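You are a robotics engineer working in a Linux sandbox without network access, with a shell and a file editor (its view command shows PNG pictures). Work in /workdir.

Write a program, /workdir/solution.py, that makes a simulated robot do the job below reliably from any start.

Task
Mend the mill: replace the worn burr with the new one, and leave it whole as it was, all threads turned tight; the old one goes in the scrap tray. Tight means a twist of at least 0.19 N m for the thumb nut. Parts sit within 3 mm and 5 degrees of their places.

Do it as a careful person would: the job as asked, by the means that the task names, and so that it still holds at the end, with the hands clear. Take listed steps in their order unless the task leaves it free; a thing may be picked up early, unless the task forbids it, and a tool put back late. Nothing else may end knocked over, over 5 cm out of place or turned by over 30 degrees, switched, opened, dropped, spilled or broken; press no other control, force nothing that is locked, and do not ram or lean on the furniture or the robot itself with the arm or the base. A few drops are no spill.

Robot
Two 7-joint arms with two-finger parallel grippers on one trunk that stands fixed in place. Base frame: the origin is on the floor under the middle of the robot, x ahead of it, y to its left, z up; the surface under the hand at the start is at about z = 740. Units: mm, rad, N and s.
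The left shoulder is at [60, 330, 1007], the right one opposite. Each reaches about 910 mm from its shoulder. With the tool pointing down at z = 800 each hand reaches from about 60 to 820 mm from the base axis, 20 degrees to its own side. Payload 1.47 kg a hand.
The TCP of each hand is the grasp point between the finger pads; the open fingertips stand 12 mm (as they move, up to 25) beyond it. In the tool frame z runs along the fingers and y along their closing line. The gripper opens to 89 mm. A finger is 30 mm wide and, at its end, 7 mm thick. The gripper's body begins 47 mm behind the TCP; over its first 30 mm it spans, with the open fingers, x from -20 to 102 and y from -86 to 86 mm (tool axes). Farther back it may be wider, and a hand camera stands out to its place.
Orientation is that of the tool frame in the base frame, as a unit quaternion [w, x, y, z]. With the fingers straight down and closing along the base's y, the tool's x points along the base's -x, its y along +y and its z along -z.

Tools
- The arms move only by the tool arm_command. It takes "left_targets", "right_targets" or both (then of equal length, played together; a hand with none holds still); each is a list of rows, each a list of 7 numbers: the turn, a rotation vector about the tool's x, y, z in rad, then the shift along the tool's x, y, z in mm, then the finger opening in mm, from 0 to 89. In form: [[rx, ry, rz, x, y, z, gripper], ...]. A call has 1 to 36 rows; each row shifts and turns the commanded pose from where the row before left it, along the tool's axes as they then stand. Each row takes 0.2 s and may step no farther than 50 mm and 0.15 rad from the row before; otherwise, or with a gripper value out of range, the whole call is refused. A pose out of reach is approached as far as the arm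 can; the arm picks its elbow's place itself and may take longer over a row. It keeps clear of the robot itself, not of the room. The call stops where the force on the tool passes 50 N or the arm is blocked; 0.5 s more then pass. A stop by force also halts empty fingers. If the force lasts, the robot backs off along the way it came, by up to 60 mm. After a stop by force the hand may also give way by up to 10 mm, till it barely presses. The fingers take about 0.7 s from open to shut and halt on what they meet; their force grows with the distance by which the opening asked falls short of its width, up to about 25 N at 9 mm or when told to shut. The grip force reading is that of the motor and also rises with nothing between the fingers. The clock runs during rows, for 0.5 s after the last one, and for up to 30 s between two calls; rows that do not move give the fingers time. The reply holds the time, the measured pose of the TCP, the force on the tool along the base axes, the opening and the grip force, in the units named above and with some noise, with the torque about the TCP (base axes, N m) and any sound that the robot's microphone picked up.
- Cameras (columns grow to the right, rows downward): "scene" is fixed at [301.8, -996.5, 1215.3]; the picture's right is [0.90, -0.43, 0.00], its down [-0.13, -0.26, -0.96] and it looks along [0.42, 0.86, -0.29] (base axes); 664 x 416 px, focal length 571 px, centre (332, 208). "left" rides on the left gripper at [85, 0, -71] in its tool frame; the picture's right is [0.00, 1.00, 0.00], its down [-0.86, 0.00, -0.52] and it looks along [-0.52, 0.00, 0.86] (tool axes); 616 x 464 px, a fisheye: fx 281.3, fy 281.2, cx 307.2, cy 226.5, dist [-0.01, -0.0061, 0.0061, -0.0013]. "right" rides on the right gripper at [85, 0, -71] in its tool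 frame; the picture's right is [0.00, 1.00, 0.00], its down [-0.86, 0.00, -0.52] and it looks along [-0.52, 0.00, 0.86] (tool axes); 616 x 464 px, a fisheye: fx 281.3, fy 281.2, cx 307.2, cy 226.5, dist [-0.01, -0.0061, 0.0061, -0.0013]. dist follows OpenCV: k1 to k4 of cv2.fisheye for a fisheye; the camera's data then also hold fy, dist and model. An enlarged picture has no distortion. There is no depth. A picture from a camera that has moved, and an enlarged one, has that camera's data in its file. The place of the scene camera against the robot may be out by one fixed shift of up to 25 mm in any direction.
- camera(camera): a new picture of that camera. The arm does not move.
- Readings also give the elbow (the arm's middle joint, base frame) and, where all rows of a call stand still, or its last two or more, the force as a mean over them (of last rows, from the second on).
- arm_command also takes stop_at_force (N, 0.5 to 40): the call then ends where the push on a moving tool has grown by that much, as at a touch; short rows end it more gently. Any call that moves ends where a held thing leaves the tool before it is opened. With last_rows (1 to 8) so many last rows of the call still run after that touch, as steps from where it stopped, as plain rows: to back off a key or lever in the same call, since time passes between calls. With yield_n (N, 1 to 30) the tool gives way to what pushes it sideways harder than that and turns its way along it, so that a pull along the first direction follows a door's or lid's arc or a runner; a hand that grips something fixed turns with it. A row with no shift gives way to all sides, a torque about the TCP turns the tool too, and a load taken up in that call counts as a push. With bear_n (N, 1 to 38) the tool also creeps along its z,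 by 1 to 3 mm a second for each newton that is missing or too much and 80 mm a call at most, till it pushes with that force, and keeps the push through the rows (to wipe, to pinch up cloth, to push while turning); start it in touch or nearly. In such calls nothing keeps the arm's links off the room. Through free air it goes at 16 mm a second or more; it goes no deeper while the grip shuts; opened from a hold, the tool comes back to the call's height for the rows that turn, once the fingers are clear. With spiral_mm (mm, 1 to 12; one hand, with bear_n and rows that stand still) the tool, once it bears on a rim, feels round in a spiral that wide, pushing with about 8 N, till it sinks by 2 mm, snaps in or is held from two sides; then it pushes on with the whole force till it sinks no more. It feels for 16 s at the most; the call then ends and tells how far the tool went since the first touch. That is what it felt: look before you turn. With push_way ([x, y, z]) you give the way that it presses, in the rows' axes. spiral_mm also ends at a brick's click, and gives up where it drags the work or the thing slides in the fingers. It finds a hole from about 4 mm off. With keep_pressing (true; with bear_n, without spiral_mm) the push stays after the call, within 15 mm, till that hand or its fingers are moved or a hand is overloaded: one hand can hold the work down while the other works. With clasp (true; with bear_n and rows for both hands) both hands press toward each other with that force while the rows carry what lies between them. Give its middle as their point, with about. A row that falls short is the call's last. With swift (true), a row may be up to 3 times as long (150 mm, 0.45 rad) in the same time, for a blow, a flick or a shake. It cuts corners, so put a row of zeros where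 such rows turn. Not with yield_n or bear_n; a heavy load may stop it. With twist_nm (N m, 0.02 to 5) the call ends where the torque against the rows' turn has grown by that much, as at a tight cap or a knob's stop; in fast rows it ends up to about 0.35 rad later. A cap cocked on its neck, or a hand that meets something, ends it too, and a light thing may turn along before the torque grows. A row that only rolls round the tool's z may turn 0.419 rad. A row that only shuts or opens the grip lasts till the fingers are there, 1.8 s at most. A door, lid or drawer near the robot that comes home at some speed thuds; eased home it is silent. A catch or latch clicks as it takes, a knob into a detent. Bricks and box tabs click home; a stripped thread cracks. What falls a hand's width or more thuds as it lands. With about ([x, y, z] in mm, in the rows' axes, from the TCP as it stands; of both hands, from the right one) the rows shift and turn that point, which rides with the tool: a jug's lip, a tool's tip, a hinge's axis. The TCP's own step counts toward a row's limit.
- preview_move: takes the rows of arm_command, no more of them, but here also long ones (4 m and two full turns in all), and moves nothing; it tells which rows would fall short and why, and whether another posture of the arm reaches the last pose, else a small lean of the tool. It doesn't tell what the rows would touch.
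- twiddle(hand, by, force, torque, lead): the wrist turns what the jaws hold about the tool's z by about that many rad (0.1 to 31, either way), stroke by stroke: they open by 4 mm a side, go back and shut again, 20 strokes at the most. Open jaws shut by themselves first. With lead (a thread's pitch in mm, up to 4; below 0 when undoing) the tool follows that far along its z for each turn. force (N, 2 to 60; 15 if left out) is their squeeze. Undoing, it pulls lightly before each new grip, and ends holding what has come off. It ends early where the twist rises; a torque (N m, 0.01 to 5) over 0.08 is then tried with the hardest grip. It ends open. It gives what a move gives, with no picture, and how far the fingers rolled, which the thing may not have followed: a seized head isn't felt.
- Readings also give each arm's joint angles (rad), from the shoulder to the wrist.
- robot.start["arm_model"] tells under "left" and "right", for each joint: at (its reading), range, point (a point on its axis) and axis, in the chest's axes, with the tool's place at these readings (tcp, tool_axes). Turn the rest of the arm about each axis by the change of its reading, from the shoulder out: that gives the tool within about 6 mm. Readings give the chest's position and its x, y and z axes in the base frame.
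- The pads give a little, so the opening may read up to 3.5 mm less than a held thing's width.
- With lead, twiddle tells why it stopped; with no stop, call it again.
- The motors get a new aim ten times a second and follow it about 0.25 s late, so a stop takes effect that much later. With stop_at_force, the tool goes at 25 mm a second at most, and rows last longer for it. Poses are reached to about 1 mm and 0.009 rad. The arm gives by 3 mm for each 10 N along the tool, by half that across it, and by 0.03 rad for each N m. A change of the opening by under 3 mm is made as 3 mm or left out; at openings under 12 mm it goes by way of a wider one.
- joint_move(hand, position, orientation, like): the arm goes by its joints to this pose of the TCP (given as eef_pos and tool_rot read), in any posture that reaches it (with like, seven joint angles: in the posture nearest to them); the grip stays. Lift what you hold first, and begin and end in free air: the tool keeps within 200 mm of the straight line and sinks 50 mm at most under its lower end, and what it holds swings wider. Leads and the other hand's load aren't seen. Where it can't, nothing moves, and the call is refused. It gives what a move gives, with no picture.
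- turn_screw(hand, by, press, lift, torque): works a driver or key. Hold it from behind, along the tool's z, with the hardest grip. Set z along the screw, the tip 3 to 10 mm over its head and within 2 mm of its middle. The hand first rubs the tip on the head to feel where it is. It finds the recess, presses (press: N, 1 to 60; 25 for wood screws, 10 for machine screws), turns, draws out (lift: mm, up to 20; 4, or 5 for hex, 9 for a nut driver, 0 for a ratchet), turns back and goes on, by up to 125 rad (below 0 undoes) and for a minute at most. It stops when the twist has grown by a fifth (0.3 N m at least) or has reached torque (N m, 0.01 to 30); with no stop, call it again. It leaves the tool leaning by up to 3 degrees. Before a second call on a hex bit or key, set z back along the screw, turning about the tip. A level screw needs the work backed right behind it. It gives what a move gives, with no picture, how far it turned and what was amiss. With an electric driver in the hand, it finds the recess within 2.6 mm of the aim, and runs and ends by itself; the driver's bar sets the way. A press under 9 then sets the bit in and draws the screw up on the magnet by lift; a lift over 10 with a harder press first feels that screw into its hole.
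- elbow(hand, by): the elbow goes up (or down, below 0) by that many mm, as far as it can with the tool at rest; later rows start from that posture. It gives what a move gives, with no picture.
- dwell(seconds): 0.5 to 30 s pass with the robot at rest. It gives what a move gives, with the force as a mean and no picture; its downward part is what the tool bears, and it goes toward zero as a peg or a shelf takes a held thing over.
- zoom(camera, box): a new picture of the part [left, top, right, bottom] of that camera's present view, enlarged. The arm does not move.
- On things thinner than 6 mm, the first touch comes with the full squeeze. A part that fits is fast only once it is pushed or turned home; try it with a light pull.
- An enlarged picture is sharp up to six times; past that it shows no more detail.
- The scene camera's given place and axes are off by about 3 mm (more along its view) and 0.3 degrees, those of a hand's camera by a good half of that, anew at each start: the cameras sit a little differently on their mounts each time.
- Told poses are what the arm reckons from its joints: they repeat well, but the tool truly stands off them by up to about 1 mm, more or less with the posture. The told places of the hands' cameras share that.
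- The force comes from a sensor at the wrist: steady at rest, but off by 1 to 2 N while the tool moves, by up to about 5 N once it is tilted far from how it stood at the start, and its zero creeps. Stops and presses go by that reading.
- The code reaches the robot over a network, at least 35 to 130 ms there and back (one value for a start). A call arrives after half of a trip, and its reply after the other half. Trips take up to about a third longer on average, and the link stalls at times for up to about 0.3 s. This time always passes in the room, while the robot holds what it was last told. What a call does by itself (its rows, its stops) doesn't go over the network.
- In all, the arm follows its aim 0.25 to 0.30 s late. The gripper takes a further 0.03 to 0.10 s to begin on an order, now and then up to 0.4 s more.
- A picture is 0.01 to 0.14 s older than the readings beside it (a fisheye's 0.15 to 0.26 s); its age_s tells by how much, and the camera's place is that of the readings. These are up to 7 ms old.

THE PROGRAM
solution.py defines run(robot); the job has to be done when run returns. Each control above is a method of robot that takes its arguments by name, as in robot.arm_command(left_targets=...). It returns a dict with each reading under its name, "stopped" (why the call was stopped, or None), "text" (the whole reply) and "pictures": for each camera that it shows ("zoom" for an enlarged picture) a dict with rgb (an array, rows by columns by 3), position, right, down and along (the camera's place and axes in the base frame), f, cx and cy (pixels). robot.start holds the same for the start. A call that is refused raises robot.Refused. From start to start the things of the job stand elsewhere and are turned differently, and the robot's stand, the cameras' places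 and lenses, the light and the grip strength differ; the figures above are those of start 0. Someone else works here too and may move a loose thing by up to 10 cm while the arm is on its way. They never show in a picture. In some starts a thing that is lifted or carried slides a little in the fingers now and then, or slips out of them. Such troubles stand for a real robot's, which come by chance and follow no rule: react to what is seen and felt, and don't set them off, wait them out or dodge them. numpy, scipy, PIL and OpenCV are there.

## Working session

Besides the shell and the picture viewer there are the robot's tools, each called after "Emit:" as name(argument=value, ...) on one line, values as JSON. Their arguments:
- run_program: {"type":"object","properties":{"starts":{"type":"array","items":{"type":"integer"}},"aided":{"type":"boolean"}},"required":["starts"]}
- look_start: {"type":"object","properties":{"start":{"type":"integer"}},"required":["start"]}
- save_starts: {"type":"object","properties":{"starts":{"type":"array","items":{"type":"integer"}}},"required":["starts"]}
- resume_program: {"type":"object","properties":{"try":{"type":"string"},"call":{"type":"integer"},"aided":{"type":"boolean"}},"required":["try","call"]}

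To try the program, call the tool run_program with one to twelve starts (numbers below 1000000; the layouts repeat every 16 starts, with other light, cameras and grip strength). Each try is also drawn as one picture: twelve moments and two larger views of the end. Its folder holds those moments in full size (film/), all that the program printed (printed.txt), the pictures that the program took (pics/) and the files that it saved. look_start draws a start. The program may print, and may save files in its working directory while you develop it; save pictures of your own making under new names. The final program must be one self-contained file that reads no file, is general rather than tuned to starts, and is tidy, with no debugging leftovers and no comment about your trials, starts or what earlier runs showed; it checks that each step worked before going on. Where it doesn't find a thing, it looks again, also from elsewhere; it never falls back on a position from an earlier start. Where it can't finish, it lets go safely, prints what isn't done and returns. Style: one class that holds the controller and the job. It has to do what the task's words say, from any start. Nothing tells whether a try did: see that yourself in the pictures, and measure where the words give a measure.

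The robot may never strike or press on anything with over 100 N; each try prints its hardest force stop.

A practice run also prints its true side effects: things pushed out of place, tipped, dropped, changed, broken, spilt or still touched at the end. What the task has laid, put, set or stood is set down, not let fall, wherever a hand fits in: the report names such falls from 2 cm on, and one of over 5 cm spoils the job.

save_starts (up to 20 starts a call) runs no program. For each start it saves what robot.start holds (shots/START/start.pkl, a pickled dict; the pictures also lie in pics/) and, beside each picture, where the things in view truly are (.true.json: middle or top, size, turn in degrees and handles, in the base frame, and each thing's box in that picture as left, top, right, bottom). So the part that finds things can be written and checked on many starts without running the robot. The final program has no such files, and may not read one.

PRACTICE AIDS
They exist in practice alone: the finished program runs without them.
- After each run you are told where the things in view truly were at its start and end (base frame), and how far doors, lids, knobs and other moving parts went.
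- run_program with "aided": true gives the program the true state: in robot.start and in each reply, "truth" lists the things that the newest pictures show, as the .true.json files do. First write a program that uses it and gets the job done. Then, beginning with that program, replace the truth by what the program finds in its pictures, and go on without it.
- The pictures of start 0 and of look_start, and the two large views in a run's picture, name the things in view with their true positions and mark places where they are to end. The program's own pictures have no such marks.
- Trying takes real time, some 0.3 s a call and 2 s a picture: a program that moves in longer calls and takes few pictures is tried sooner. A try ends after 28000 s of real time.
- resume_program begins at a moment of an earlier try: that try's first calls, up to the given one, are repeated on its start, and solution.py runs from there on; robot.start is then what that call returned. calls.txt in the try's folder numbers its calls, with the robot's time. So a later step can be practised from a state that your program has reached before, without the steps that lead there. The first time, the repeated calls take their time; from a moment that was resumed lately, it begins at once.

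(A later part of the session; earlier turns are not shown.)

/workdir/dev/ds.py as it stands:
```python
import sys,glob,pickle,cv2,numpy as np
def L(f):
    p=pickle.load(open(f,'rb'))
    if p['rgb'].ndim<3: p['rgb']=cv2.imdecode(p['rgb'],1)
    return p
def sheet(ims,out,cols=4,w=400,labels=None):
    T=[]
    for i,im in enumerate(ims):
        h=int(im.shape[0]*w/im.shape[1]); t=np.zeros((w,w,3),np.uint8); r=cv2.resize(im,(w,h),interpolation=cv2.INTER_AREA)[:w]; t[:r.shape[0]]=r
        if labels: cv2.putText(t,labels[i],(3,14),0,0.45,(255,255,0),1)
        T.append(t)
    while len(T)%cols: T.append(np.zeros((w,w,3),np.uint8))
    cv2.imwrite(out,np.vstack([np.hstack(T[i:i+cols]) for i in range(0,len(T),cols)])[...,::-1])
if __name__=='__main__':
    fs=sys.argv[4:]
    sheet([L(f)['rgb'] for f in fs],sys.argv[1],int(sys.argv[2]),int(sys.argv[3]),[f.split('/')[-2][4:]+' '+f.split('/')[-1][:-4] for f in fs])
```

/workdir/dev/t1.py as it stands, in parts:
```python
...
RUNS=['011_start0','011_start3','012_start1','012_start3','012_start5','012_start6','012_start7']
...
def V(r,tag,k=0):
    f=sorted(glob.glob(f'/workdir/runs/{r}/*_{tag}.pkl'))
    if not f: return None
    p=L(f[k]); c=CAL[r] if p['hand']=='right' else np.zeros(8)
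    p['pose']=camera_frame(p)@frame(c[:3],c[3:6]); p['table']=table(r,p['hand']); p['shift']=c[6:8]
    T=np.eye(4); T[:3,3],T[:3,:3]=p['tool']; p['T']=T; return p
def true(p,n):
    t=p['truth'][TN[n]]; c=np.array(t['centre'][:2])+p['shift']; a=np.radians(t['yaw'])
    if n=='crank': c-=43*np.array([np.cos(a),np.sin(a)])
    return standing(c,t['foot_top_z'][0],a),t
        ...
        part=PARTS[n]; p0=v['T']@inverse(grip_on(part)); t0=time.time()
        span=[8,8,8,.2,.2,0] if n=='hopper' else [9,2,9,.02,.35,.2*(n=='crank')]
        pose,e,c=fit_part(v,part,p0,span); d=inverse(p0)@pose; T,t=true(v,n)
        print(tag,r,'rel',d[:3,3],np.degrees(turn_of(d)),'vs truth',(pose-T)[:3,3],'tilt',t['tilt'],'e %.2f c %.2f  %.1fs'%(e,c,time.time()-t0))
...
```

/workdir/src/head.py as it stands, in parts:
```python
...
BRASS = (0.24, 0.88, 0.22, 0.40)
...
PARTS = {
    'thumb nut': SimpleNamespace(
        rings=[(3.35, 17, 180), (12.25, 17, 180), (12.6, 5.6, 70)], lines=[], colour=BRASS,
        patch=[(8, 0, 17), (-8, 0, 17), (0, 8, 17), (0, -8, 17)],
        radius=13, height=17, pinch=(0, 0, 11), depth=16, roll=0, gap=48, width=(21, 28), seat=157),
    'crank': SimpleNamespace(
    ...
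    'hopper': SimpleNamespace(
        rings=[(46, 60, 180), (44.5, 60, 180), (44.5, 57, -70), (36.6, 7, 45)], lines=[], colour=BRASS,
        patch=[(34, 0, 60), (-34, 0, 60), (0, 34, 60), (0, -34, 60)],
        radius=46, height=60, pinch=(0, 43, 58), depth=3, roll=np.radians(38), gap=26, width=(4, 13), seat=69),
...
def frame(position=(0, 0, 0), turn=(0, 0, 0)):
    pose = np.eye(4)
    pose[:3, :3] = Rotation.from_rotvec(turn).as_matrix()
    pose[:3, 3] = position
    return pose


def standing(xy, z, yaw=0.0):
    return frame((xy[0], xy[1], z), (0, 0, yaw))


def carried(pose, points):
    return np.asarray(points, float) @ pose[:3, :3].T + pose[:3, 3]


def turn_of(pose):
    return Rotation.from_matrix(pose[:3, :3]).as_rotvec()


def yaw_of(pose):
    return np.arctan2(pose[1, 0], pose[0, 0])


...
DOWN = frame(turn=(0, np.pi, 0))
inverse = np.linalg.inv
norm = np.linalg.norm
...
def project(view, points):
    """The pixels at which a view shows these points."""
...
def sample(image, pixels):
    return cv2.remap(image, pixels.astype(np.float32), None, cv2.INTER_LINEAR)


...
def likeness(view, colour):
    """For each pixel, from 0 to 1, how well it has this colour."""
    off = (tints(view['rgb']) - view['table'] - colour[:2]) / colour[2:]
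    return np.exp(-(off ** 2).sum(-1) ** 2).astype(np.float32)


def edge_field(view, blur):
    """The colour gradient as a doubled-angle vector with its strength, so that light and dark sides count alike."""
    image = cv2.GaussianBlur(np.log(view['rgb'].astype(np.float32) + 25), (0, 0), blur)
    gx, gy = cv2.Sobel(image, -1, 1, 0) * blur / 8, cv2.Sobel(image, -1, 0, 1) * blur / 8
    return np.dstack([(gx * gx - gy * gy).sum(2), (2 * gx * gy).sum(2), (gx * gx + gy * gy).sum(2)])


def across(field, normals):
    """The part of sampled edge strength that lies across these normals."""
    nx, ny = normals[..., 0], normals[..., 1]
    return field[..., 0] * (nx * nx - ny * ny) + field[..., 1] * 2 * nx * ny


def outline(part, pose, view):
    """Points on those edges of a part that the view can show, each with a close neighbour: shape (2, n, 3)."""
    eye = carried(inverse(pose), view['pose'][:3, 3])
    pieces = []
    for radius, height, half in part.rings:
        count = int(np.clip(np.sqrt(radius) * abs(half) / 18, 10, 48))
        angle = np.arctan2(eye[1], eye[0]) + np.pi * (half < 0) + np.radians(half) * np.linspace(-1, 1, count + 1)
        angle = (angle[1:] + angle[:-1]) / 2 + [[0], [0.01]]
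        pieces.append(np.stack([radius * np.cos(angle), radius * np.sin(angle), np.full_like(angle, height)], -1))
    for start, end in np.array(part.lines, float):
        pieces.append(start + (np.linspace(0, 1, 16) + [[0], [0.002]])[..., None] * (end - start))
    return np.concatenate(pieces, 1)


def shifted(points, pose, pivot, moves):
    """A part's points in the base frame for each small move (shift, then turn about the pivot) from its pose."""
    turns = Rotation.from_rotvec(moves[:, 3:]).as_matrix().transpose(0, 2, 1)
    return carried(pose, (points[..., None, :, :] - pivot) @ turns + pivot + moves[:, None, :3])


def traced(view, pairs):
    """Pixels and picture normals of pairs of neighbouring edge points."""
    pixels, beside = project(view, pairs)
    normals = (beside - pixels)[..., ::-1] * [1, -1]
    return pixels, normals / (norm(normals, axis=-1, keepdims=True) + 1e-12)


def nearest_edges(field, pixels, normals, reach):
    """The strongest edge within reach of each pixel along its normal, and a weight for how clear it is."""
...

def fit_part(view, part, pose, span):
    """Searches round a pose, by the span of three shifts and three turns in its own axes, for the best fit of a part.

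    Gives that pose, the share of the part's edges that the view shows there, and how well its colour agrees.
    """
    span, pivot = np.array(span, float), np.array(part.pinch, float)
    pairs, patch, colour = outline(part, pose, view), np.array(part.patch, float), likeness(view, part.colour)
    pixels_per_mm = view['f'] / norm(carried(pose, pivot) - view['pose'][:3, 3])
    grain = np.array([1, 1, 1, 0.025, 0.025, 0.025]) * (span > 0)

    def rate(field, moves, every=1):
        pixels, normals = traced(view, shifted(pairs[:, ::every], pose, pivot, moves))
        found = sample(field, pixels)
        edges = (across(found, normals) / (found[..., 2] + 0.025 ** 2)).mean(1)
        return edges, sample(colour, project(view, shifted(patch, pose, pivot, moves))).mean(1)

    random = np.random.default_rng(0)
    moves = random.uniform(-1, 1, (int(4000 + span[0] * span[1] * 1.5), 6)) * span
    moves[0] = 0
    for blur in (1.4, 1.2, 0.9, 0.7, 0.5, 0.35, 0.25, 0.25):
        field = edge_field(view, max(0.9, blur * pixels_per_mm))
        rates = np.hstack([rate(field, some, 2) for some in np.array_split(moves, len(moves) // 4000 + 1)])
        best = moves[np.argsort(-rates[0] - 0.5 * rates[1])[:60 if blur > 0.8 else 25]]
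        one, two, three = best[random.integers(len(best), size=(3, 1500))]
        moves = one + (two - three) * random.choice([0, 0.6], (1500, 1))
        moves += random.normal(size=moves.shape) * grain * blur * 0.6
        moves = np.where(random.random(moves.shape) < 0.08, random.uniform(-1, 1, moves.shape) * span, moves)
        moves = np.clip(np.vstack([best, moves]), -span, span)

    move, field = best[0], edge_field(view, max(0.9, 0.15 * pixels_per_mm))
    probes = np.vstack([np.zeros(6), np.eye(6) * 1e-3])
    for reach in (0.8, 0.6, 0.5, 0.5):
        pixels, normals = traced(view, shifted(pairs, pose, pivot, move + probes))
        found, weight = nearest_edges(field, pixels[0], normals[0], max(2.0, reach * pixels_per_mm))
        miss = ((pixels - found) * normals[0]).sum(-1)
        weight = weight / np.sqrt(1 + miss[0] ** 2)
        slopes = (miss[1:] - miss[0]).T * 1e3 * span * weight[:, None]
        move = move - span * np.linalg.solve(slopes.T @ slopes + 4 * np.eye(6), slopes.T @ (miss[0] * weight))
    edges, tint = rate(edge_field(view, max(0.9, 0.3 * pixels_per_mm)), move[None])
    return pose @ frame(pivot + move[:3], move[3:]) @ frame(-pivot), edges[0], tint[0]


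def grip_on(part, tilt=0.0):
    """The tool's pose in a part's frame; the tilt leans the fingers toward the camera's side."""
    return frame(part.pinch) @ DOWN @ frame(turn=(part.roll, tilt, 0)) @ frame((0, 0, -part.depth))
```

View /workdir/pics/s1.png

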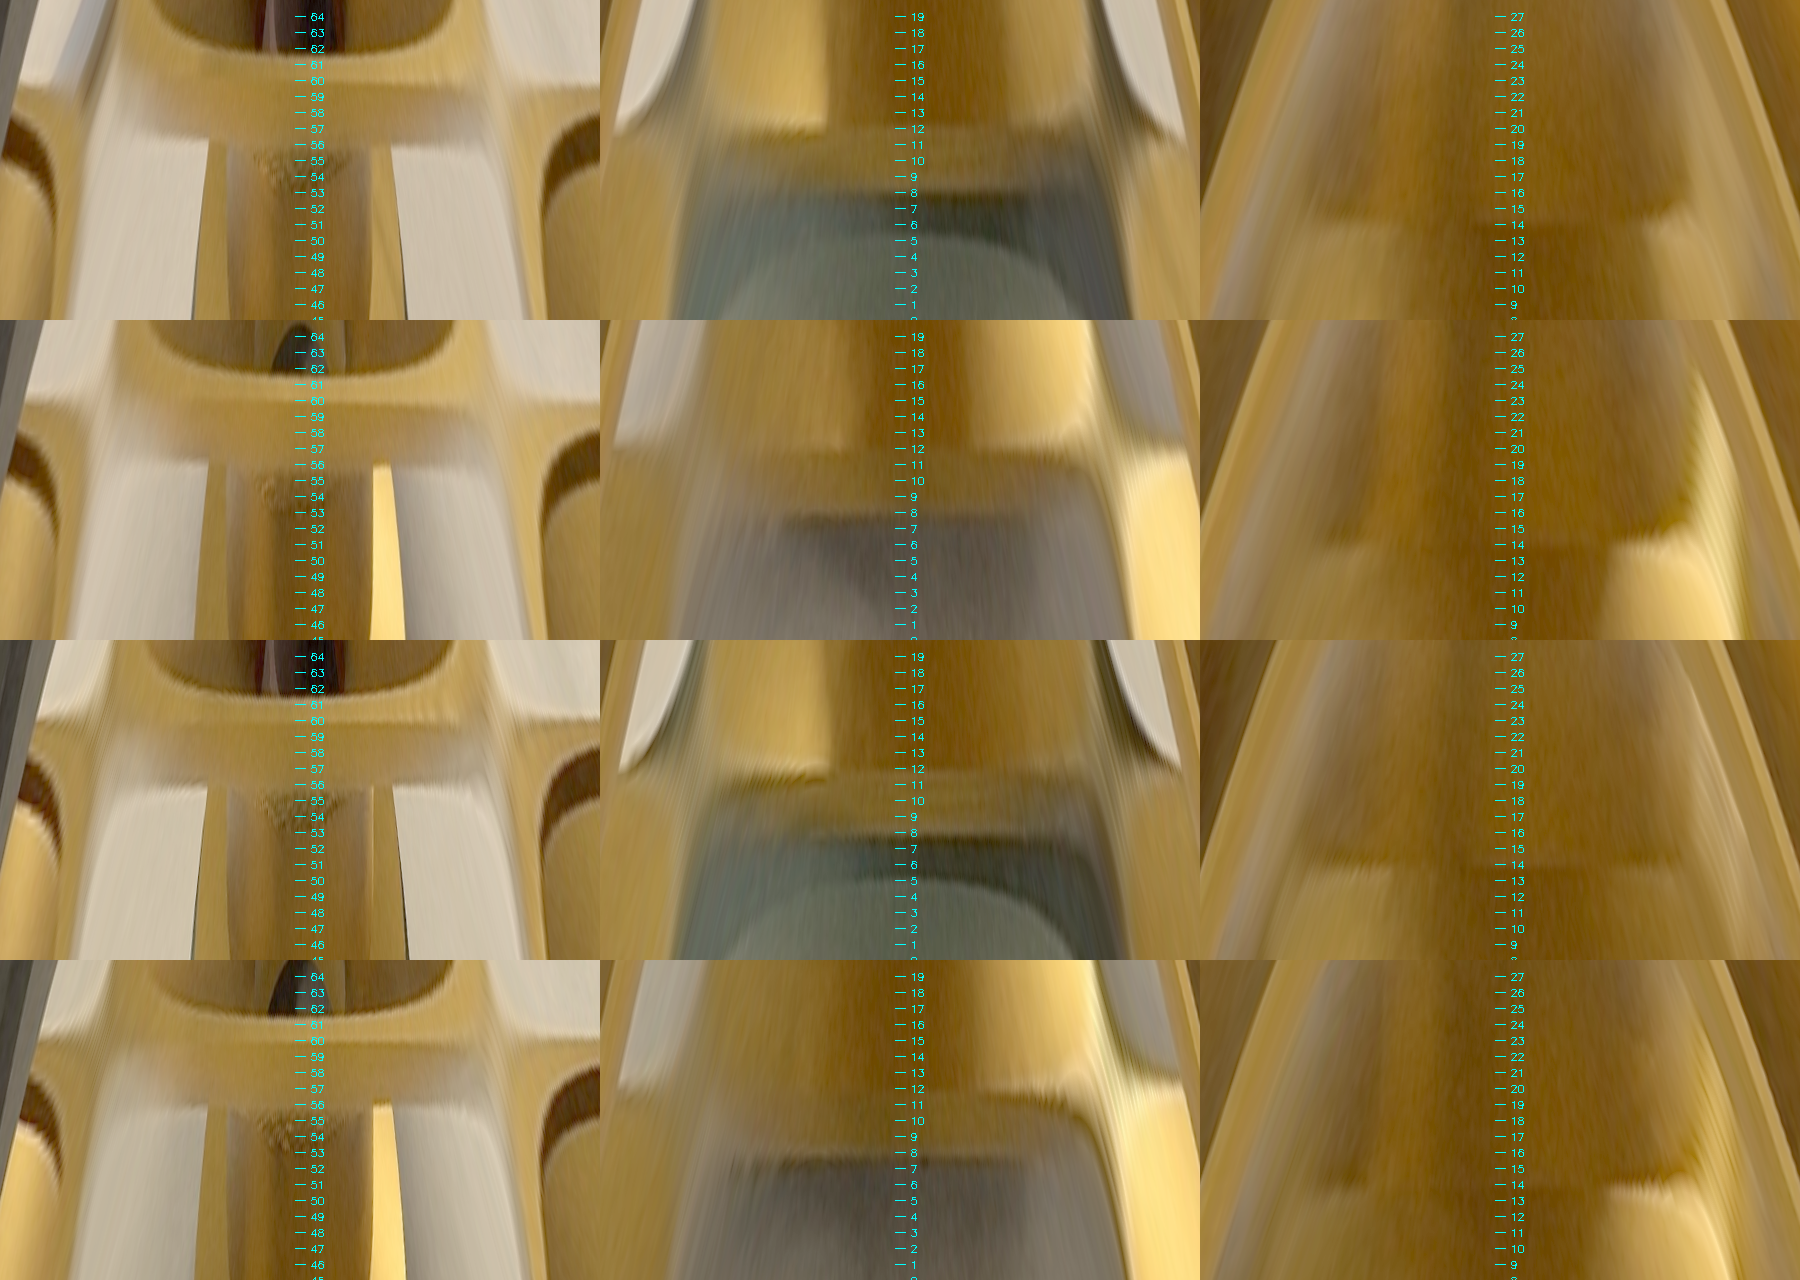

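```bash
cd /workdir; python - <<'E'
s=open('src/head.py').read()
s=s.replace("rings=[(46, 60, 180), (44.5, 60, 180), (44.5, 57, -70), (36.6, 7, 45)], lines=[], colour=BRASS,\n        patch=[(34, 0, 60), (-34, 0, 60), (0, 34, 60), (0, -34, 60)],",
"rings=[(46, 60, 180), (44.5, 60, 180), (44.5, 56.3, -80), (46, 56, 60), (37, 8, 60), (37, 12, 90), (28, 14, 60)],\n        lines=[], colour=BRASS, patch=[(30, 0, 50), (-30, 0, 50), (0, 30, 50), (0, -30, 50)],")
s=s.replace("""    return np.concatenate(pieces, 1)
""","""    pairs = np.concatenate(pieces, 1)
    rays = np.linspace(carried(pose, pairs[0]), view['pose'][:3, 3], 120)
    x, y, z = np.moveaxis(carried(inverse(view['tool']), rays), -1, 0)
    y = abs(y) - view['opening'] / 2 - 1.5
    hidden = ((abs(x) < 13) & (z < 25) & (y > 0) & (y < 8 + (25 - z) / 2)).any(0)
    return pairs[:, ~hidden] if hidden.mean() < 0.6 else pairs
""")
open('src/head.py','w').write(s)
s=open('dev/t1.py').read()
s=s.replace("p['T']=T; return p","p['T']=p['tool']=T; return p").replace("[9,2,9,.02,.35,.2*(n=='crank')]","[9,1.5,9,0,.35,.2*(n=='crank')]")
open('dev/t1.py','w').write(s)
E
python dev/t1.py
```

```text
nut_in 011_start0 rel [0.34 0.62 1.88] [ 0.    1.76 -0.  ] vs truth [-1.29  0.2   1.08] tilt 0 e 0.68 c 1.00  0.5s
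nut_in 011_start3 rel [-0.08  0.43 -0.75] [-0.    0.95 -0.  ] vs truth [-0.07 -0.47 -0.05] tilt 0 e 0.72 c 1.00  0.5s
nut_in 012_start1 rel [-0.72  0.38 -1.25] [0.   0.62 0.  ] vs truth [-0.38  0.01 -0.45] tilt 0 e 0.73 c 0.97  0.5s
nut_in 012_start3 rel [-1.82  0.16  0.57] [0.  1.1 0. ] vs truth [0.42 1.09 0.47] tilt 0 e 0.71 c 0.97  0.5s
nut_in 012_start5 rel [ 2.09  0.07 -3.09] [-0.    0.88  0.  ] vs truth [-0.93 -2.07 -3.5 ] tilt 0 e 0.66 c 0.98  0.5s
nut_in 012_start6 rel [ 2.49 -0.06 -3.87] [ 0.   -0.57 -0.  ] vs truth [-0.34 -1.19 -1.07] tilt 0 e 0.73 c 0.99  0.5s
nut_in 012_start7 rel [-1.96  0.19  0.33] [-0.   1.6 -0. ] vs truth [-0.42  0.65  1.04] tilt 0 e 0.79 c 0.98  0.5s
thumb_fit 011_start0 rel [ 1.33  0.49 -0.11] [-0.    0.78 -0.  ] vs truth [-0.55 -0.08  0.49] tilt 0 e 0.72 c 1.00  0.5s
thumb_fit 012_start1 rel [-0.43  0.18 -0.16] [-0.    0.55 -0.  ] vs truth [-0.67 -0.28  0.14] tilt 0 e 0.64 c 0.97  0.5s
thumb_fit 012_start3 rel [0.16 0.12 0.12] [ 0.   -0.13  0.  ] vs truth [ 0.06 -0.76 -0.78] tilt 0 e 0.71 c 0.98  0.5s
thumb_fit 012_start7 rel [-0.79 -0.04 -0.54] [-0.    0.55 -0.  ] vs truth [-0.79 -0.5  -0.74] tilt 0 e 0.72 c 0.97  0.5s
worn_in 011_start0 rel [1.02 0.44 0.91] [ 0.    0.94 -0.  ] vs truth [-0.48 -0.73  0.51] tilt 0 e 0.76 c 0.92  0.5s
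worn_in 011_start3 rel [-0.82  0.6  -2.08] [0.   4.44 0.  ] vs truth [-0.63 -0.17 -1.88] tilt 0 e 0.65 c 0.92  0.5s
worn_in 012_start1 rel [-0.17  0.48 -0.21] [0.   1.04 0.  ] vs truth [-0.46  0.49  0.49] tilt 1 e 0.83 c 0.83  0.5s
worn_in 012_start3 rel [-1.01  0.11 -0.09] [-0.    0.87  0.  ] vs truth [0.23 0.65 0.3 ] tilt 0 e 0.80 c 0.76  0.5s
worn_in 012_start5 rel [-1.32 -0.5  -5.47] [0.   4.83 0.  ] vs truth [-1.54 -1.75 -4.97] tilt 0 e 0.67 c 0.82  0.5s
worn_in 012_start6 rel [-12.61   0.57  -7.45] [-0.    6.05 -0.  ] vs truth [-2.67 12.3  26.89] tilt 0 e 0.44 c 0.15  0.5s
worn_in 012_start7 rel [-2.02  0.16  0.5 ] [-0.    1.29 -0.  ] vs truth [-0.19  0.72  0.49] tilt 0 e 0.79 c 0.77  0.5s
new_fit 011_start0 rel [0.95 0.41 0.43] [-0.    0.52 -0.  ] vs truth [-0.45 -0.67 -0.16] tilt 0 e 0.73 c 1.00  0.5s
new_fit 012_start1 rel [0.46 0.46 0.03] [0.  0.3 0. ] vs truth [ 0.02 -0.04  0.03] tilt 0 e 0.74 c 0.99  0.5s
new_fit 012_start3 rel [-0.86  0.27  0.09] [0.  0.4 0. ] vs truth [0.01 0.07 0.59] tilt 0 e 0.74 c 0.99  0.5s
new_fit 012_start7 rel [-1.81 -0.01  0.29] [-0.   0.7  0. ] vs truth [-0.05  0.59  0.28] tilt 0 e 0.76 c 0.98  0.5s
mill_fit 011_start0 rel [-0.41  1.26 -0.67] [0.   0.45 1.43] vs truth [-0.52 -1.08  0.14] tilt 0 e 0.80 c 0.96  0.5s
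mill_fit 012_start1 rel [ 0.93  0.39 -0.71] [-0.    0.68  0.82] vs truth [-0.01  0.36 -0.02] tilt 0 e 0.77 c 0.88  0.5s
mill_fit 012_start3 rel [0.01 0.22 0.17] [-0.    0.49  0.88] vs truth [ 0.82 -0.81 -0.23] tilt 0 e 0.77 c 0.94  0.5s
mill_fit 012_start7 rel [-0.75  0.01 -0.22] [-0.    0.48  0.05] vs truth [ 0.07 -0.72 -0.32] tilt 0 e 0.83 c 0.95  0.5s
hop_in 011_start0 rel [ 0.48 -3.65 -3.81] [-3.23 -1.59  0.  ] vs truth [-2.89  4.36 -1.6 ] tilt 1 e 0.75 c 0.60  0.6s
hop_in 011_start3 rel [ 2.88 -3.2  -3.39] [-1.82 -3.48  0.  ] vs truth [-2.91  2.54 -1.71] tilt 1 e 0.68 c 0.64  0.6s
hop_in 012_start1 rel [ 2.48 -4.05 -3.43] [-2.45 -3.49  0.  ] vs truth [-3.99  4.11 -2.33] tilt 0 e 0.70 c 0.73  0.5s
hop_in 012_start3 rel [ 3.01 -3.74 -3.85] [-2.14 -3.55 -0.  ] vs truth [-3.62  2.71 -1.73] tilt 1 e 0.66 c 0.67  0.5s
hop_in 012_start5 rel [ 3.92 -7.12 -5.93] [-2.63 -3.31 -0.  ] vs truth [-5.86  5.83 -3.42] tilt 1 e 0.73 c 0.74  0.5s
hop_in 012_start6 rel [ 3.29 -2.97 -4.5 ] [-3.78 -2.47  0.  ] vs truth [-3.99  4.08 -2.28] tilt 1 e 0.68 c 0.63  0.5s
hop_in 012_start7 rel [ 3.33 -5.67 -5.59] [-2.79 -3.16 -0.  ] vs truth [-2.86  2.03  0.01] tilt 2 e 0.78 c 0.62  0.6s
brass_fit 011_start0 rel [ 1.31 -4.55 -4.46] [-3.64 -2.42 -0.  ] vs truth [-3.76  5.27 -3.24] tilt 1 e 0.65 c 0.73  0.6s
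brass_fit 012_start1 rel [ 3.05 -3.78 -3.36] [-2.34 -3.89  0.  ] vs truth [-4.32  3.32 -1.79] tilt 1 e 0.65 c 0.73  0.6s
brass_fit 012_start3 rel [ 3.39 -4.94 -3.64] [-2.65 -3.58 -0.  ] vs truth [-3.73  4.44 -3.15] tilt 1 e 0.64 c 0.82  0.6s
brass_fit 012_start7 rel [-0.04 -5.94 -5.97] [-3.14 -0.28  0.  ] vs truth [-2.34  3.88 -0.96] tilt 2 e 0.71 c 0.83  0.6s
```

View /workdir/pics/s1.png

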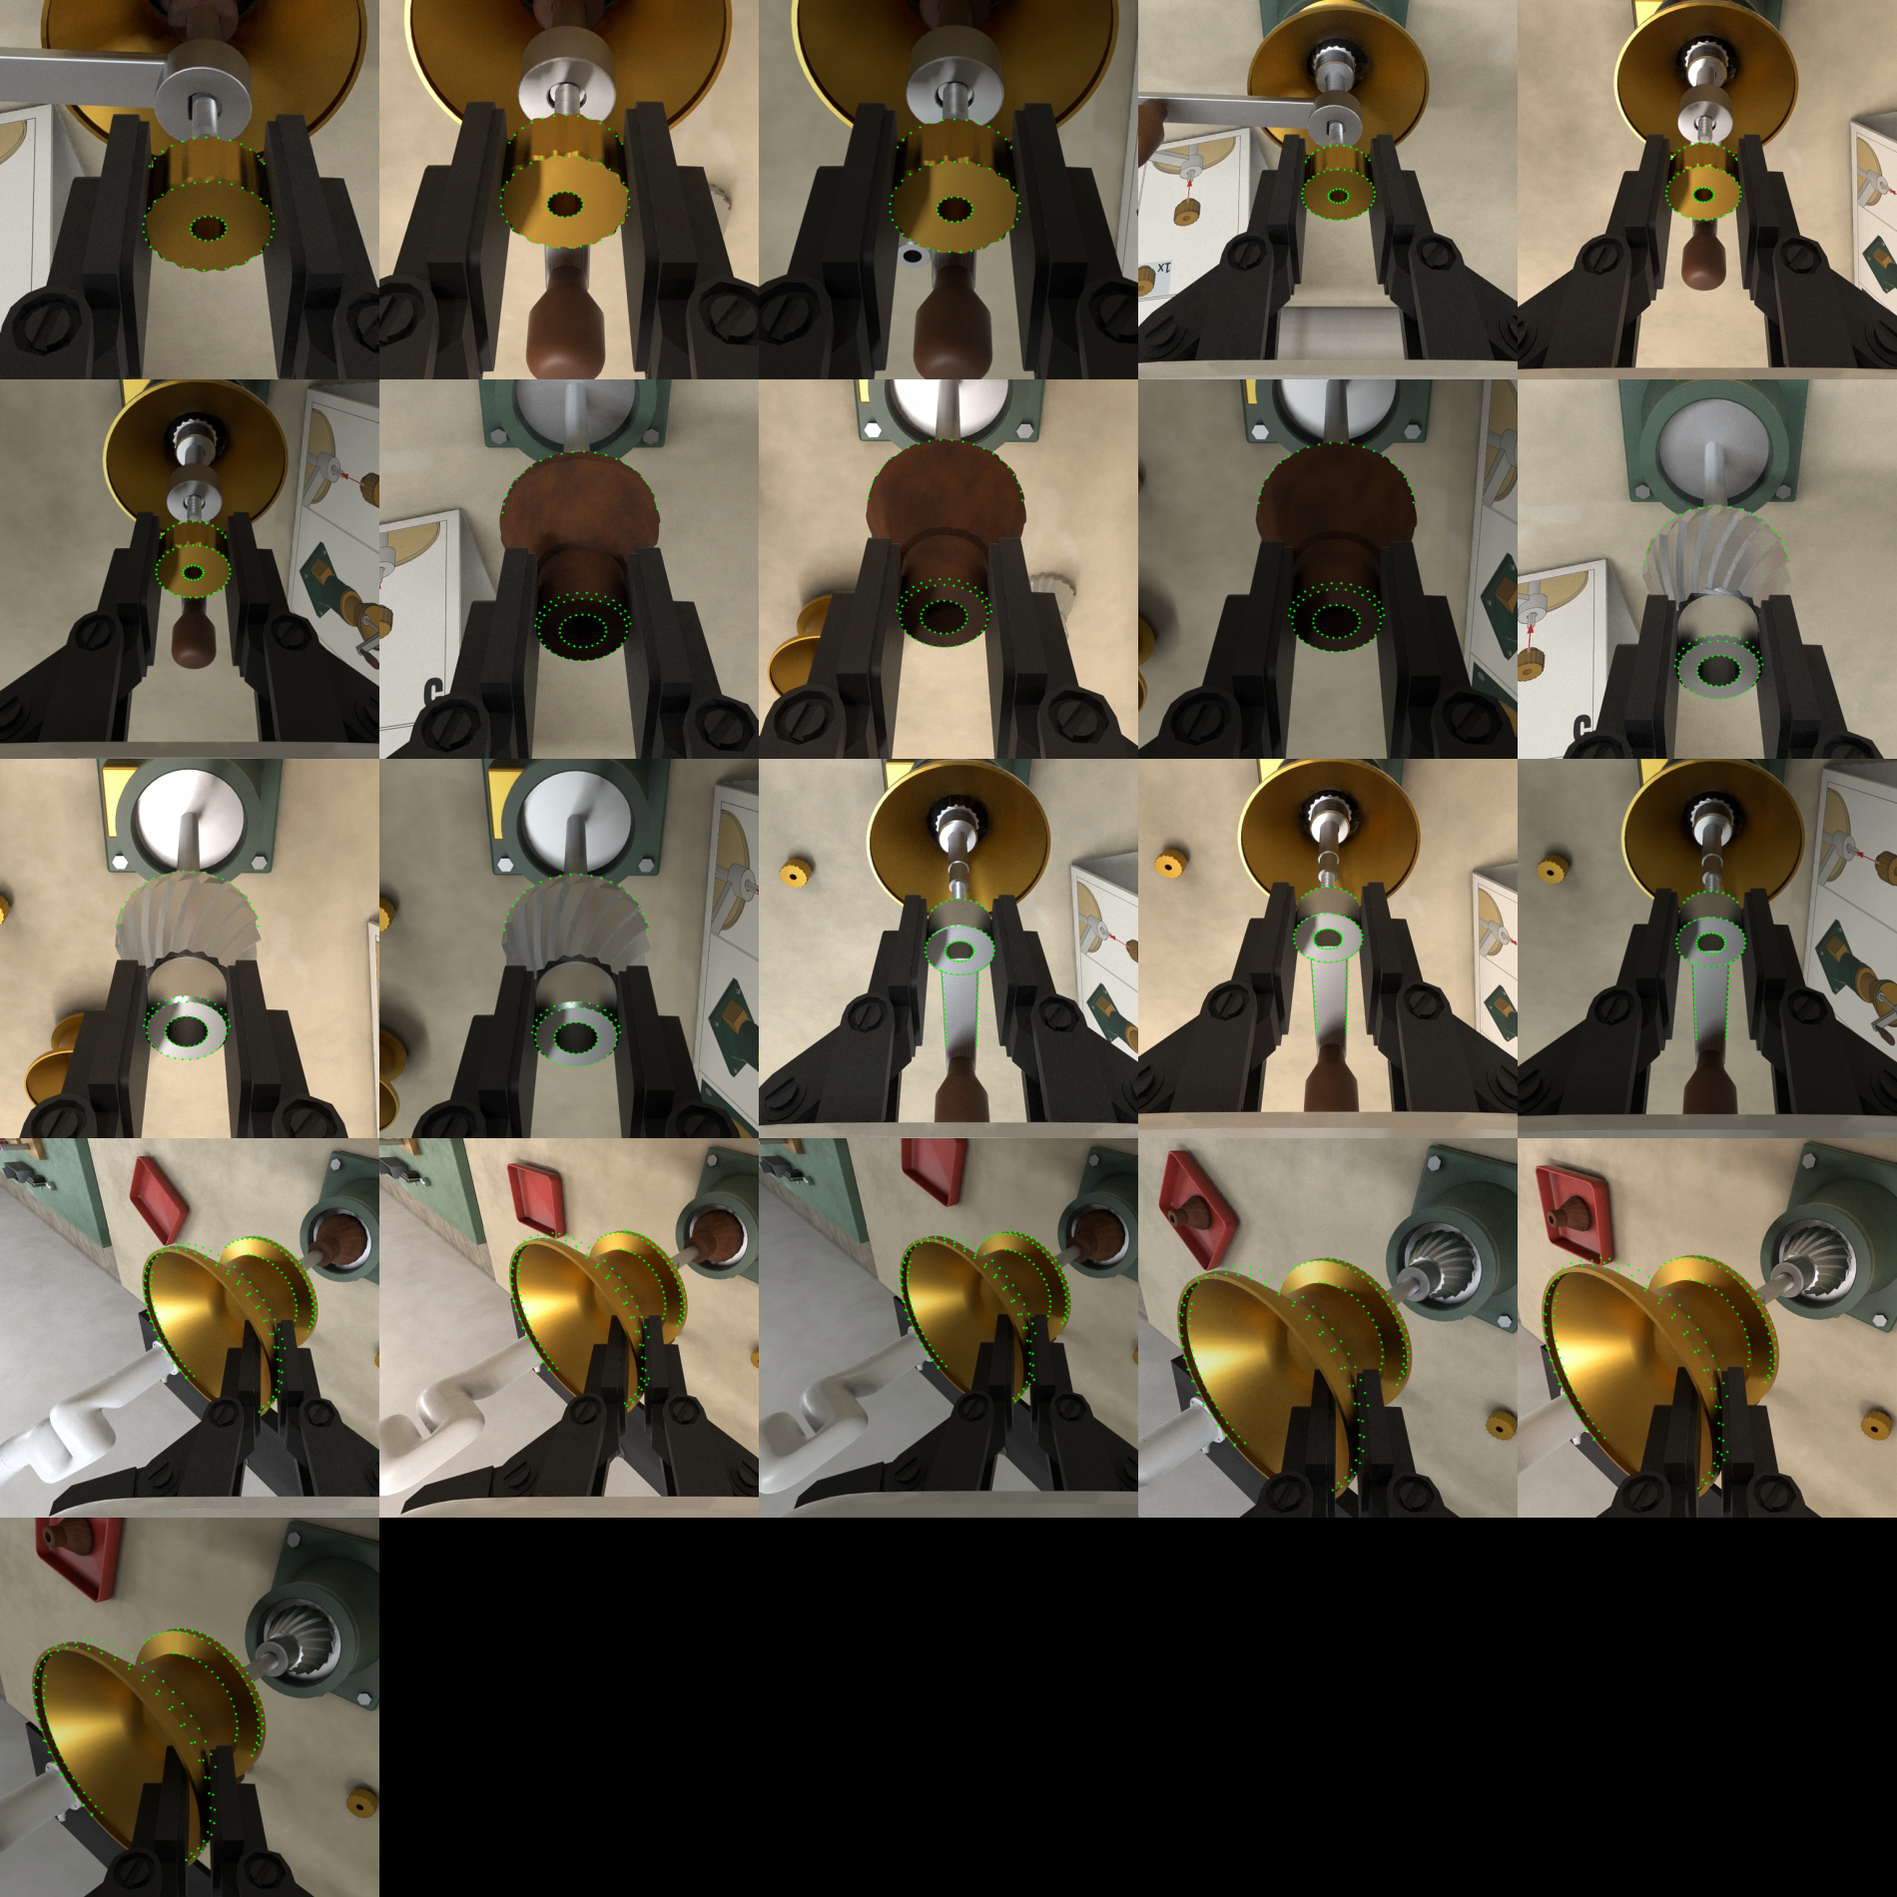

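```bash
cd /workdir; python - <<'E'
s=open('src/head.py').read()
a=s.index("def fit_part"); b=s.index("def grip_on")
s=s[:a]+'''def fit_part(view, part, pose, span):
    """Searches round a pose, by the span of three shifts and three turns in its own axes, for the best fit of a part.

    Gives that pose and its score: the share of the part's edges that show there, less if the colour is wrong.
    """
    span, pivot = np.array(span, float), np.array(part.pinch, float)
    pairs, patch, colour = outline(part, pose, view), np.array(part.patch, float), likeness(view, part.colour)
    scale = view['f'] / norm(carried(pose, pivot) - view['pose'][:3, 3])
    fields = {blur: edge_field(view, max(0.9, blur * scale)) for blur in (1.4, 0.8, 0.4, 0.2)}
    probes = np.vstack([np.zeros(6), np.eye(6) * 1e-3])

    def score(moves, blur, every=1):
        pixels, normals = traced(view, shifted(pairs[:, ::every], pose, pivot, moves))
        found = sample(fields[blur], pixels)
        tint = sample(colour, project(view, shifted(patch, pose, pivot, moves))).mean(1)
        return (across(found, normals) / (found[..., 2] + 0.025 ** 2)).mean(1) - np.maximum(0, 0.35 - tint)

    def settled(move):
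        for blur, reach in ((0.8, 2.5), (0.4, 1.6), (0.4, 1.0), (0.2, 0.7), (0.2, 0.5), (0.2, 0.5)):
            pixels, normals = traced(view, shifted(pairs, pose, pivot, move + probes))
            found, weight = nearest_edges(fields[blur], pixels[0], normals[0], max(2.0, reach * scale))
            miss = ((pixels - found) * normals[0]).sum(-1)
            weight = weight / np.hypot(1, miss[0] / max(1.0, blur * scale))
            slopes = (miss[1:] - miss[0]).T * 1e3 * span * weight[:, None]
            step = np.linalg.solve(slopes.T @ slopes + 4 * np.eye(6), slopes.T @ (miss[0] * weight))
            move = np.clip(move - span * step, -span, span)
        return move

    random = np.random.default_rng(0)
    moves = random.uniform(-1, 1, (int(6000 + 1.5 * span[0] * span[1]), 6)) * span
    scores = np.concatenate([score(some, 1.4, 2) for some in np.array_split(moves, len(moves) // 3000)])
    moves = np.repeat(moves[np.argsort(-scores)[:100]], 40, 0)
    moves = np.clip(moves + random.normal(size=moves.shape) * [1, 1, 1, 0.025, 0.025, 0.025], -span, span)
    moves[::2, 5] = random.uniform(-1, 1, len(moves) // 2) * span[5]
    moves, seeds = moves[np.argsort(-score(moves, 0.8, 2))], [np.zeros(6)]
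    while len(moves) and len(seeds) < 20:
        seeds.append(moves[0])
        moves = moves[norm((moves - moves[0]) * [1, 1, 1, 30, 30, 30], axis=1) > 1.5]
    moves = np.array([settled(seed) for seed in seeds])
    scores = (score(moves, 0.2) + score(moves, 0.4)) / 2
    move = moves[scores.argmax()]
    return pose @ frame(pivot + move[:3], move[3:]) @ frame(-pivot), scores.max()


'''+s[b:]
open('src/head.py','w').write(s)
s=open('dev/t1.py').read()
s=s.replace("pose,e,c=fit_part(v,part,p0,span);","pose,e=fit_part(v,part,p0,span); c=0;")
open('dev/t1.py','w').write(s)
E
python dev/t1.py
```

```text
nut_in 011_start0 rel [ 3.36  0.72 -0.39] [-0.   -0.19 -0.  ] vs truth [ 1.73  0.3  -1.19] tilt 0 e 0.68 c 0.00  0.3s
nut_in 011_start3 rel [-0.67  0.39 -0.21] [-0.    1.04 -0.  ] vs truth [-0.66 -0.5   0.49] tilt 0 e 0.72 c 0.00  0.3s
nut_in 012_start1 rel [-0.75  0.37 -1.23] [ 0.    0.69 -0.  ] vs truth [-0.39  0.04 -0.43] tilt 0 e 0.72 c 0.00  0.3s
nut_in 012_start3 rel [-1.24  0.15  0.1 ] [ 0.    0.88 -0.  ] vs truth [ 0.41  0.51 -0.01] tilt 0 e 0.71 c 0.00  0.3s
nut_in 012_start5 rel [ 4.09  0.04 -4.69] [-0.   -0.13 -0.  ] vs truth [-0.96 -4.05 -5.1 ] tilt 0 e 0.67 c 0.00  0.3s
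nut_in 012_start6 rel [ 1.81 -0.1  -3.42] [ 0.   0.2 -0. ] vs truth [-0.39 -0.52 -0.62] tilt 0 e 0.75 c 0.00  0.3s
nut_in 012_start7 rel [-0.72  0.15 -0.59] [ 0.    0.67 -0.  ] vs truth [-0.45 -0.6   0.11] tilt 0 e 0.76 c 0.00  0.3s
thumb_fit 011_start0 rel [ 2.94  0.54 -1.44] [0.   0.02 0.  ] vs truth [ 1.05 -0.03 -0.85] tilt 0 e 0.69 c 0.00  0.3s
thumb_fit 012_start1 rel [ 1.11  0.18 -1.38] [-0.   -0.41  0.  ] vs truth [-0.68 -1.82 -1.08] tilt 0 e 0.64 c 0.00  0.3s
thumb_fit 012_start3 rel [-0.06  0.15  0.3 ] [ 0.    0.03 -0.  ] vs truth [ 0.09 -0.53 -0.6 ] tilt 0 e 0.70 c 0.00  0.3s
thumb_fit 012_start7 rel [-0.15 -0.03 -1.04] [ 0.    0.09 -0.  ] vs truth [-0.79 -1.14 -1.24] tilt 0 e 0.72 c 0.00  0.3s
worn_in 011_start0 rel [0.96 0.42 0.99] [ 0.    0.91 -0.  ] vs truth [-0.54 -0.75  0.59] tilt 0 e 0.75 c 0.00  0.3s
worn_in 011_start3 rel [-1.05  0.48  0.17] [0.  0.6 0. ] vs truth [-0.87 -0.3   0.37] tilt 0 e 0.75 c 0.00  0.3s
worn_in 012_start1 rel [-0.23  0.48 -0.2 ] [0.  1.1 0. ] vs truth [-0.47  0.54  0.5 ] tilt 1 e 0.81 c 0.00  0.3s
worn_in 012_start3 rel [-0.99  0.09 -0.13] [-0.    0.89  0.  ] vs truth [0.21 0.63 0.27] tilt 0 e 0.79 c 0.00  0.3s
worn_in 012_start5 rel [-1.59 -0.45 -3.08] [-0.    0.95  0.  ] vs truth [-1.48 -1.47 -2.59] tilt 0 e 0.77 c 0.00  0.3s
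worn_in 012_start6 rel [-12.32   0.58  -8.72] [-0.    6.84 -0.  ] vs truth [-2.74 12.   25.63] tilt 0 e 0.24 c 0.00  0.3s
worn_in 012_start7 rel [-2.03  0.16  0.5 ] [-0.    1.31 -0.  ] vs truth [-0.19  0.73  0.49] tilt 0 e 0.78 c 0.00  0.3s
new_fit 011_start0 rel [0.9  0.39 0.49] [0.   0.52 0.  ] vs truth [-0.51 -0.68 -0.11] tilt 0 e 0.73 c 0.00  0.3s
new_fit 012_start1 rel [0.47 0.46 0.01] [ 0.    0.31 -0.  ] vs truth [ 0.02 -0.06  0.  ] tilt 0 e 0.73 c 0.00  0.3s
new_fit 012_start3 rel [-0.82  0.27  0.04] [ 0.    0.41 -0.  ] vs truth [0.01 0.03 0.54] tilt 0 e 0.72 c 0.00  0.3s
new_fit 012_start7 rel [-1.79 -0.01  0.26] [0.   0.72 0.  ] vs truth [-0.05  0.58  0.25] tilt 0 e 0.75 c 0.00  0.3s
mill_fit 011_start0 rel [-0.75  1.2   0.21] [ 0.   -1.09  0.95] vs truth [-0.58 -0.74  1.01] tilt 0 e 0.81 c 0.00  0.3s
mill_fit 012_start1 rel [0.69 0.38 0.03] [ 0.   -0.71  0.48] vs truth [-0.02  0.61  0.73] tilt 0 e 0.80 c 0.00  0.3s
mill_fit 012_start3 rel [-0.23  0.18  0.87] [-0.   -0.9   0.44] vs truth [ 0.77 -0.56  0.47] tilt 0 e 0.81 c 0.00  0.3s
mill_fit 012_start7 rel [-1.18 -0.    0.7 ] [ 0.   -0.8  -0.39] vs truth [ 0.06 -0.29  0.6 ] tilt 0 e 0.85 c 0.00  0.3s
hop_in 011_start0 rel [-2.18 -0.16 -1.34] [-0.77  1.51 -0.  ] vs truth [0.34 1.38 0.86] tilt 1 e 0.81 c 0.00  0.4s
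hop_in 011_start3 rel [ 0.16 -0.31 -1.27] [-0.98  0.98  0.  ] vs truth [0.27 0.18 0.43] tilt 1 e 0.80 c 0.00  0.4s
hop_in 012_start1 rel [-0.09  0.25 -0.69] [ 0.   -0.42  0.  ] vs truth [-0.71  0.32  0.4 ] tilt 0 e 0.81 c 0.00  0.4s
hop_in 012_start3 rel [ 0.4  -0.38 -1.39] [-0.83 -0.05 -0.  ] vs truth [-0.46 -0.16  0.72] tilt 1 e 0.82 c 0.00  0.4s
hop_in 012_start5 rel [ 1.24 -3.15 -3.26] [-0.54 -0.07 -0.  ] vs truth [-2.53  2.39 -0.75] tilt 1 e 0.83 c 0.00  0.3s
hop_in 012_start6 rel [ 0.27  1.29 -1.53] [-0.97  0.98  0.  ] vs truth [-0.26  0.43  0.7 ] tilt 1 e 0.80 c 0.00  0.4s
hop_in 012_start7 rel [ 1.72 -2.19 -3.57] [ 0.59 -1.93 -0.  ] vs truth [-0.66 -1.1   2.03] tilt 2 e 0.87 c 0.00  0.4s
brass_fit 011_start0 rel [-2.12  0.14 -1.16] [-0.88  1.79  0.  ] vs truth [0.44 1.26 0.06] tilt 1 e 0.78 c 0.00  0.4s
brass_fit 012_start1 rel [ 0.42  0.31 -0.71] [-0.19 -0.65  0.  ] vs truth [-1.04 -0.25  0.88] tilt 1 e 0.82 c 0.00  0.4s
brass_fit 012_start3 rel [ 0.62 -0.15 -0.67] [-0.76  0.01 -0.  ] vs truth [-0.2   0.2  -0.18] tilt 1 e 0.80 c 0.00  0.4s
brass_fit 012_start7 rel [-2.4  -0.89 -2.88] [1.17 1.68 0.  ] vs truth [ 0.88 -0.66  2.14] tilt 2 e 0.82 c 0.00  0.4s
```

```bash
cd /workdir; python - <<'E'
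s=open('src/head.py').read()
s=s.replace("""    for radius, height, half in part.rings:
        count = int(np.clip(np.sqrt(radius) * abs(half) / 18, 10, 48))
""","""    for radius, height, half, *lobe in part.rings:
        count = int(np.clip(np.sqrt(radius) * abs(half) / 18, 10, 48)) * (1 + len(lobe))
""")
s=s.replace("""        pieces.append(np.stack([radius * np.cos(angle)""","""        radius = radius + sum(lobe) * np.cos(18 * angle)
        pieces.append(np.stack([radius * np.cos(angle)""")
s=s.replace("rings=[(3.35, 17, 180), (12.25, 17, 180), (12.6, 5.6, 70)]","rings=[(3.35, 17, 180), (12.12, 17, 180, 0.35), (12.6, 5.7, 70, 0.35)]")
open('src/head.py','w').write(s)
s=open('dev/t1.py').read()
s=s.replace(".2*(n=='crank')",".2*(n in('crank','thumb nut'))")
open('dev/t1.py','w').write(s)
E
python dev/t1.py | grep "nut\|thumb"; cat > dev/t2.py <<'E'
from t1 import *
for tag,n in [('thumb_low','thumb nut'),('new_low','new burr'),('worn_low','worn burr'),('mill_low','crank'),('hop_low','hopper'),('hop_on','hopper')]:
    for r in RUNS:
        v=V(r,tag)
        if v is None or r=='012_start5': continue
        T,t=true(v,n); T=standing(T[:2,3],T[2,3],yaw_of(v['T']@DOWN)); y=.2*(n in('crank','thumb nut'))
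        p2,e2=fit_part(v,PARTS[n],T,[5,5,0,0,0,y]); p5,e5=fit_part(v,PARTS[n],p2,[5,5,5,.1,.1,y]); d=inverse(p2)@p5
        print(tag,r,'2dof',(inverse(T)@p2)[:3,3],'%.1f'%np.degrees(yaw_of(p2)),'%.2f'%e2,' 5dof',d[:3,3],np.degrees(turn_of(d)),'%.2f'%e5)
E
python dev/t2.py
```

```text
nut_in 011_start0 rel [1.42 0.67 1.26] [ 0.    0.33 -5.25] vs truth [-0.21  0.25  0.45] tilt 0 e 0.76 c 0.00  0.4s
nut_in 011_start3 rel [-0.47  0.38 -0.24] [0.   0.33 3.76] vs truth [-0.45 -0.52  0.46] tilt 0 e 0.80 c 0.00  0.3s
nut_in 012_start1 rel [-1.51  0.41 -0.49] [  0.     0.5  -11.46] vs truth [-0.35  0.8   0.32] tilt 0 e 0.76 c 0.00  0.3s
nut_in 012_start3 rel [-1.54  0.11  0.43] [-0.    0.54  8.86] vs truth [0.38 0.81 0.33] tilt 0 e 0.78 c 0.00  0.3s
nut_in 012_start5 rel [ 1.92  0.06 -2.84] [0.   0.54 8.08] vs truth [-0.95 -1.89 -3.25] tilt 0 e 0.73 c 0.00  0.3s
nut_in 012_start6 rel [ 0.68 -0.08 -2.4 ] [  0.     0.53 -11.46] vs truth [-0.36  0.61  0.4 ] tilt 0 e 0.78 c 0.00  0.3s
nut_in 012_start7 rel [-1.25  0.17 -0.04] [0.   0.45 6.99] vs truth [-0.44 -0.06  0.66] tilt 0 e 0.75 c 0.00  0.3s
thumb_fit 011_start0 rel [1.3  0.48 0.  ] [-0.    0.39 -3.69] vs truth [-0.58 -0.09  0.6 ] tilt 0 e 0.74 c 0.00  0.3s
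thumb_fit 012_start1 rel [-0.72  0.24  0.24] [  0.    -0.03 -11.46] vs truth [-0.61  0.01  0.54] tilt 0 e 0.72 c 0.00  0.3s
thumb_fit 012_start3 rel [-0.76  0.15  0.89] [-0.    0.18  7.91] vs truth [ 0.09  0.17 -0.01] tilt 0 e 0.72 c 0.00  0.3s
thumb_fit 012_start7 rel [-1.78  0.02  0.42] [-0.    0.45  7.08] vs truth [-0.73  0.49  0.22] tilt 0 e 0.72 c 0.00  0.3s
thumb_low 011_start0 2dof [ 0.08 -0.38  0.  ] -4.9 0.95  5dof [-0.13  0.   -0.03] [-0.02  0.56 -0.03] 0.95
thumb_low 012_start1 2dof [-0.21 -0.32  0.  ] -101.3 0.93  5dof [-0.01  0.   -0.15] [-0.06  0.39 -0.68] 0.93
thumb_low 012_start3 2dof [-0.35  0.34  0.  ] -100.0 0.88  5dof [-0.02 -0.03 -0.24] [-0.22  0.6  -0.1 ] 0.88
thumb_low 012_start7 2dof [-0.43 -0.22  0.  ] -82.8 0.93  5dof [-0.15  0.03 -0.04] [ 0.12  0.63 -0.01] 0.94
new_low 011_start0 2dof [ 0.46 -0.03  0.  ] -0.1 0.76  5dof [-1.23  0.25  0.34] [0.32 1.21 0.  ] 0.81
new_low 012_start1 2dof [ 0.25 -0.53  0.  ] -89.9 0.78  5dof [-1.59 -0.03  0.5 ] [-0.07  1.57  0.  ] 0.86
new_low 012_start3 2dof [0.29 0.31 0.  ] -90.0 0.87  5dof [-0.48 -1.02  0.03] [-1.27  0.57  0.  ] 0.89
new_low 012_start7 2dof [0.18 0.09 0.  ] -89.8 0.85  5dof [-0.19 -0.62 -0.27] [-0.79  0.45 -0.  ] 0.89
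worn_low 011_start0 2dof [-0.41 -1.33  0.  ] -0.1 0.83  5dof [-0.3  -0.04  0.31] [-0.01  0.21 -0.  ] 0.84
worn_low 012_start1 2dof [-1.31 -0.25  0.  ] 90.0 0.90  5dof [-0.94 -0.17  1.53] [-0.23  0.19 -0.  ] 0.92
worn_low 012_start3 2dof [-0.48  0.48  0.  ] 90.0 0.94  5dof [ 0.36 -0.19 -1.41] [-0.3   0.57  0.  ] 0.94
worn_low 012_start7 2dof [-1.3  -0.22  0.  ] 90.1 0.90  5dof [-0.64 -0.06  1.01] [-0.05  0.14  0.  ] 0.91
mill_low 011_start0 2dof [-0.37  0.22  0.  ] -90.7 0.78  5dof [-0.32 -0.15 -1.03] [-0.06  4.3   0.84] 0.88
mill_low 012_start1 2dof [0.38 0.02 0.  ] -90.1 0.83  5dof [ 1.13  0.04 -2.38] [ 0.2   0.86 -0.05] 0.90
mill_low 012_start3 2dof [0.37 0.46 0.  ] -89.4 0.82  5dof [-1.4   0.17  1.  ] [ 0.86  2.37 -0.11] 0.90
mill_low 012_start7 2dof [-0.14 -0.28  0.  ] -90.0 0.83  5dof [-0.69  0.   -0.77] [-0.03  3.86 -0.31] 0.88
hop_low 011_start0 2dof [ 0.23 -0.26  0.  ] -169.7 0.87  5dof [-0.28  0.15  0.28] [-0.02  0.22  0.  ] 0.88
hop_low 012_start1 2dof [-0.2  -0.22  0.  ] -170.1 0.88  5dof [0.12 0.08 0.14] [ 0.01 -0.2   0.  ] 0.89
hop_low 012_start3 2dof [0.22 0.17 0.  ] -170.2 0.88  5dof [-0.16  0.19  0.45] [-0.16 -0.01 -0.  ] 0.88
hop_low 012_start7 2dof [-0.33  0.36  0.  ] -170.3 0.88  5dof [-0.08 -0.06  0.32] [-0.04 -0.06 -0.  ] 0.88
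hop_on 011_start0 2dof [-0.05 -0.43  0.  ] -169.9 0.87  5dof [-0.47  0.32  0.56] [-0.23  0.28  0.  ] 0.87
hop_on 011_start3 2dof [0.45 0.02 0.  ] -169.8 0.88  5dof [-0.29  0.24  0.3 ] [-0.11  0.32  0.  ] 0.88
hop_on 012_start1 2dof [0.05 0.38 0.  ] -170.1 0.86  5dof [ 0.23 -0.12 -0.17] [ 0.09 -0.2  -0.  ] 0.85
hop_on 012_start3 2dof [0.37 0.16 0.  ] -170.1 0.87  5dof [-0.11  0.19  0.38] [-0.11 -0.04 -0.  ] 0.88
hop_on 012_start6 2dof [0.02 0.07 0.  ] -169.8 0.85  5dof [ 0.05 -0.04  0.06] [-0.07 -0.07  0.  ] 0.85
hop_on 012_start7 2dof [-0.07  0.06  0.  ] -169.8 0.85  5dof [-0.14  0.37  0.5 ] [-0.01 -0.07  0.  ] 0.85
```

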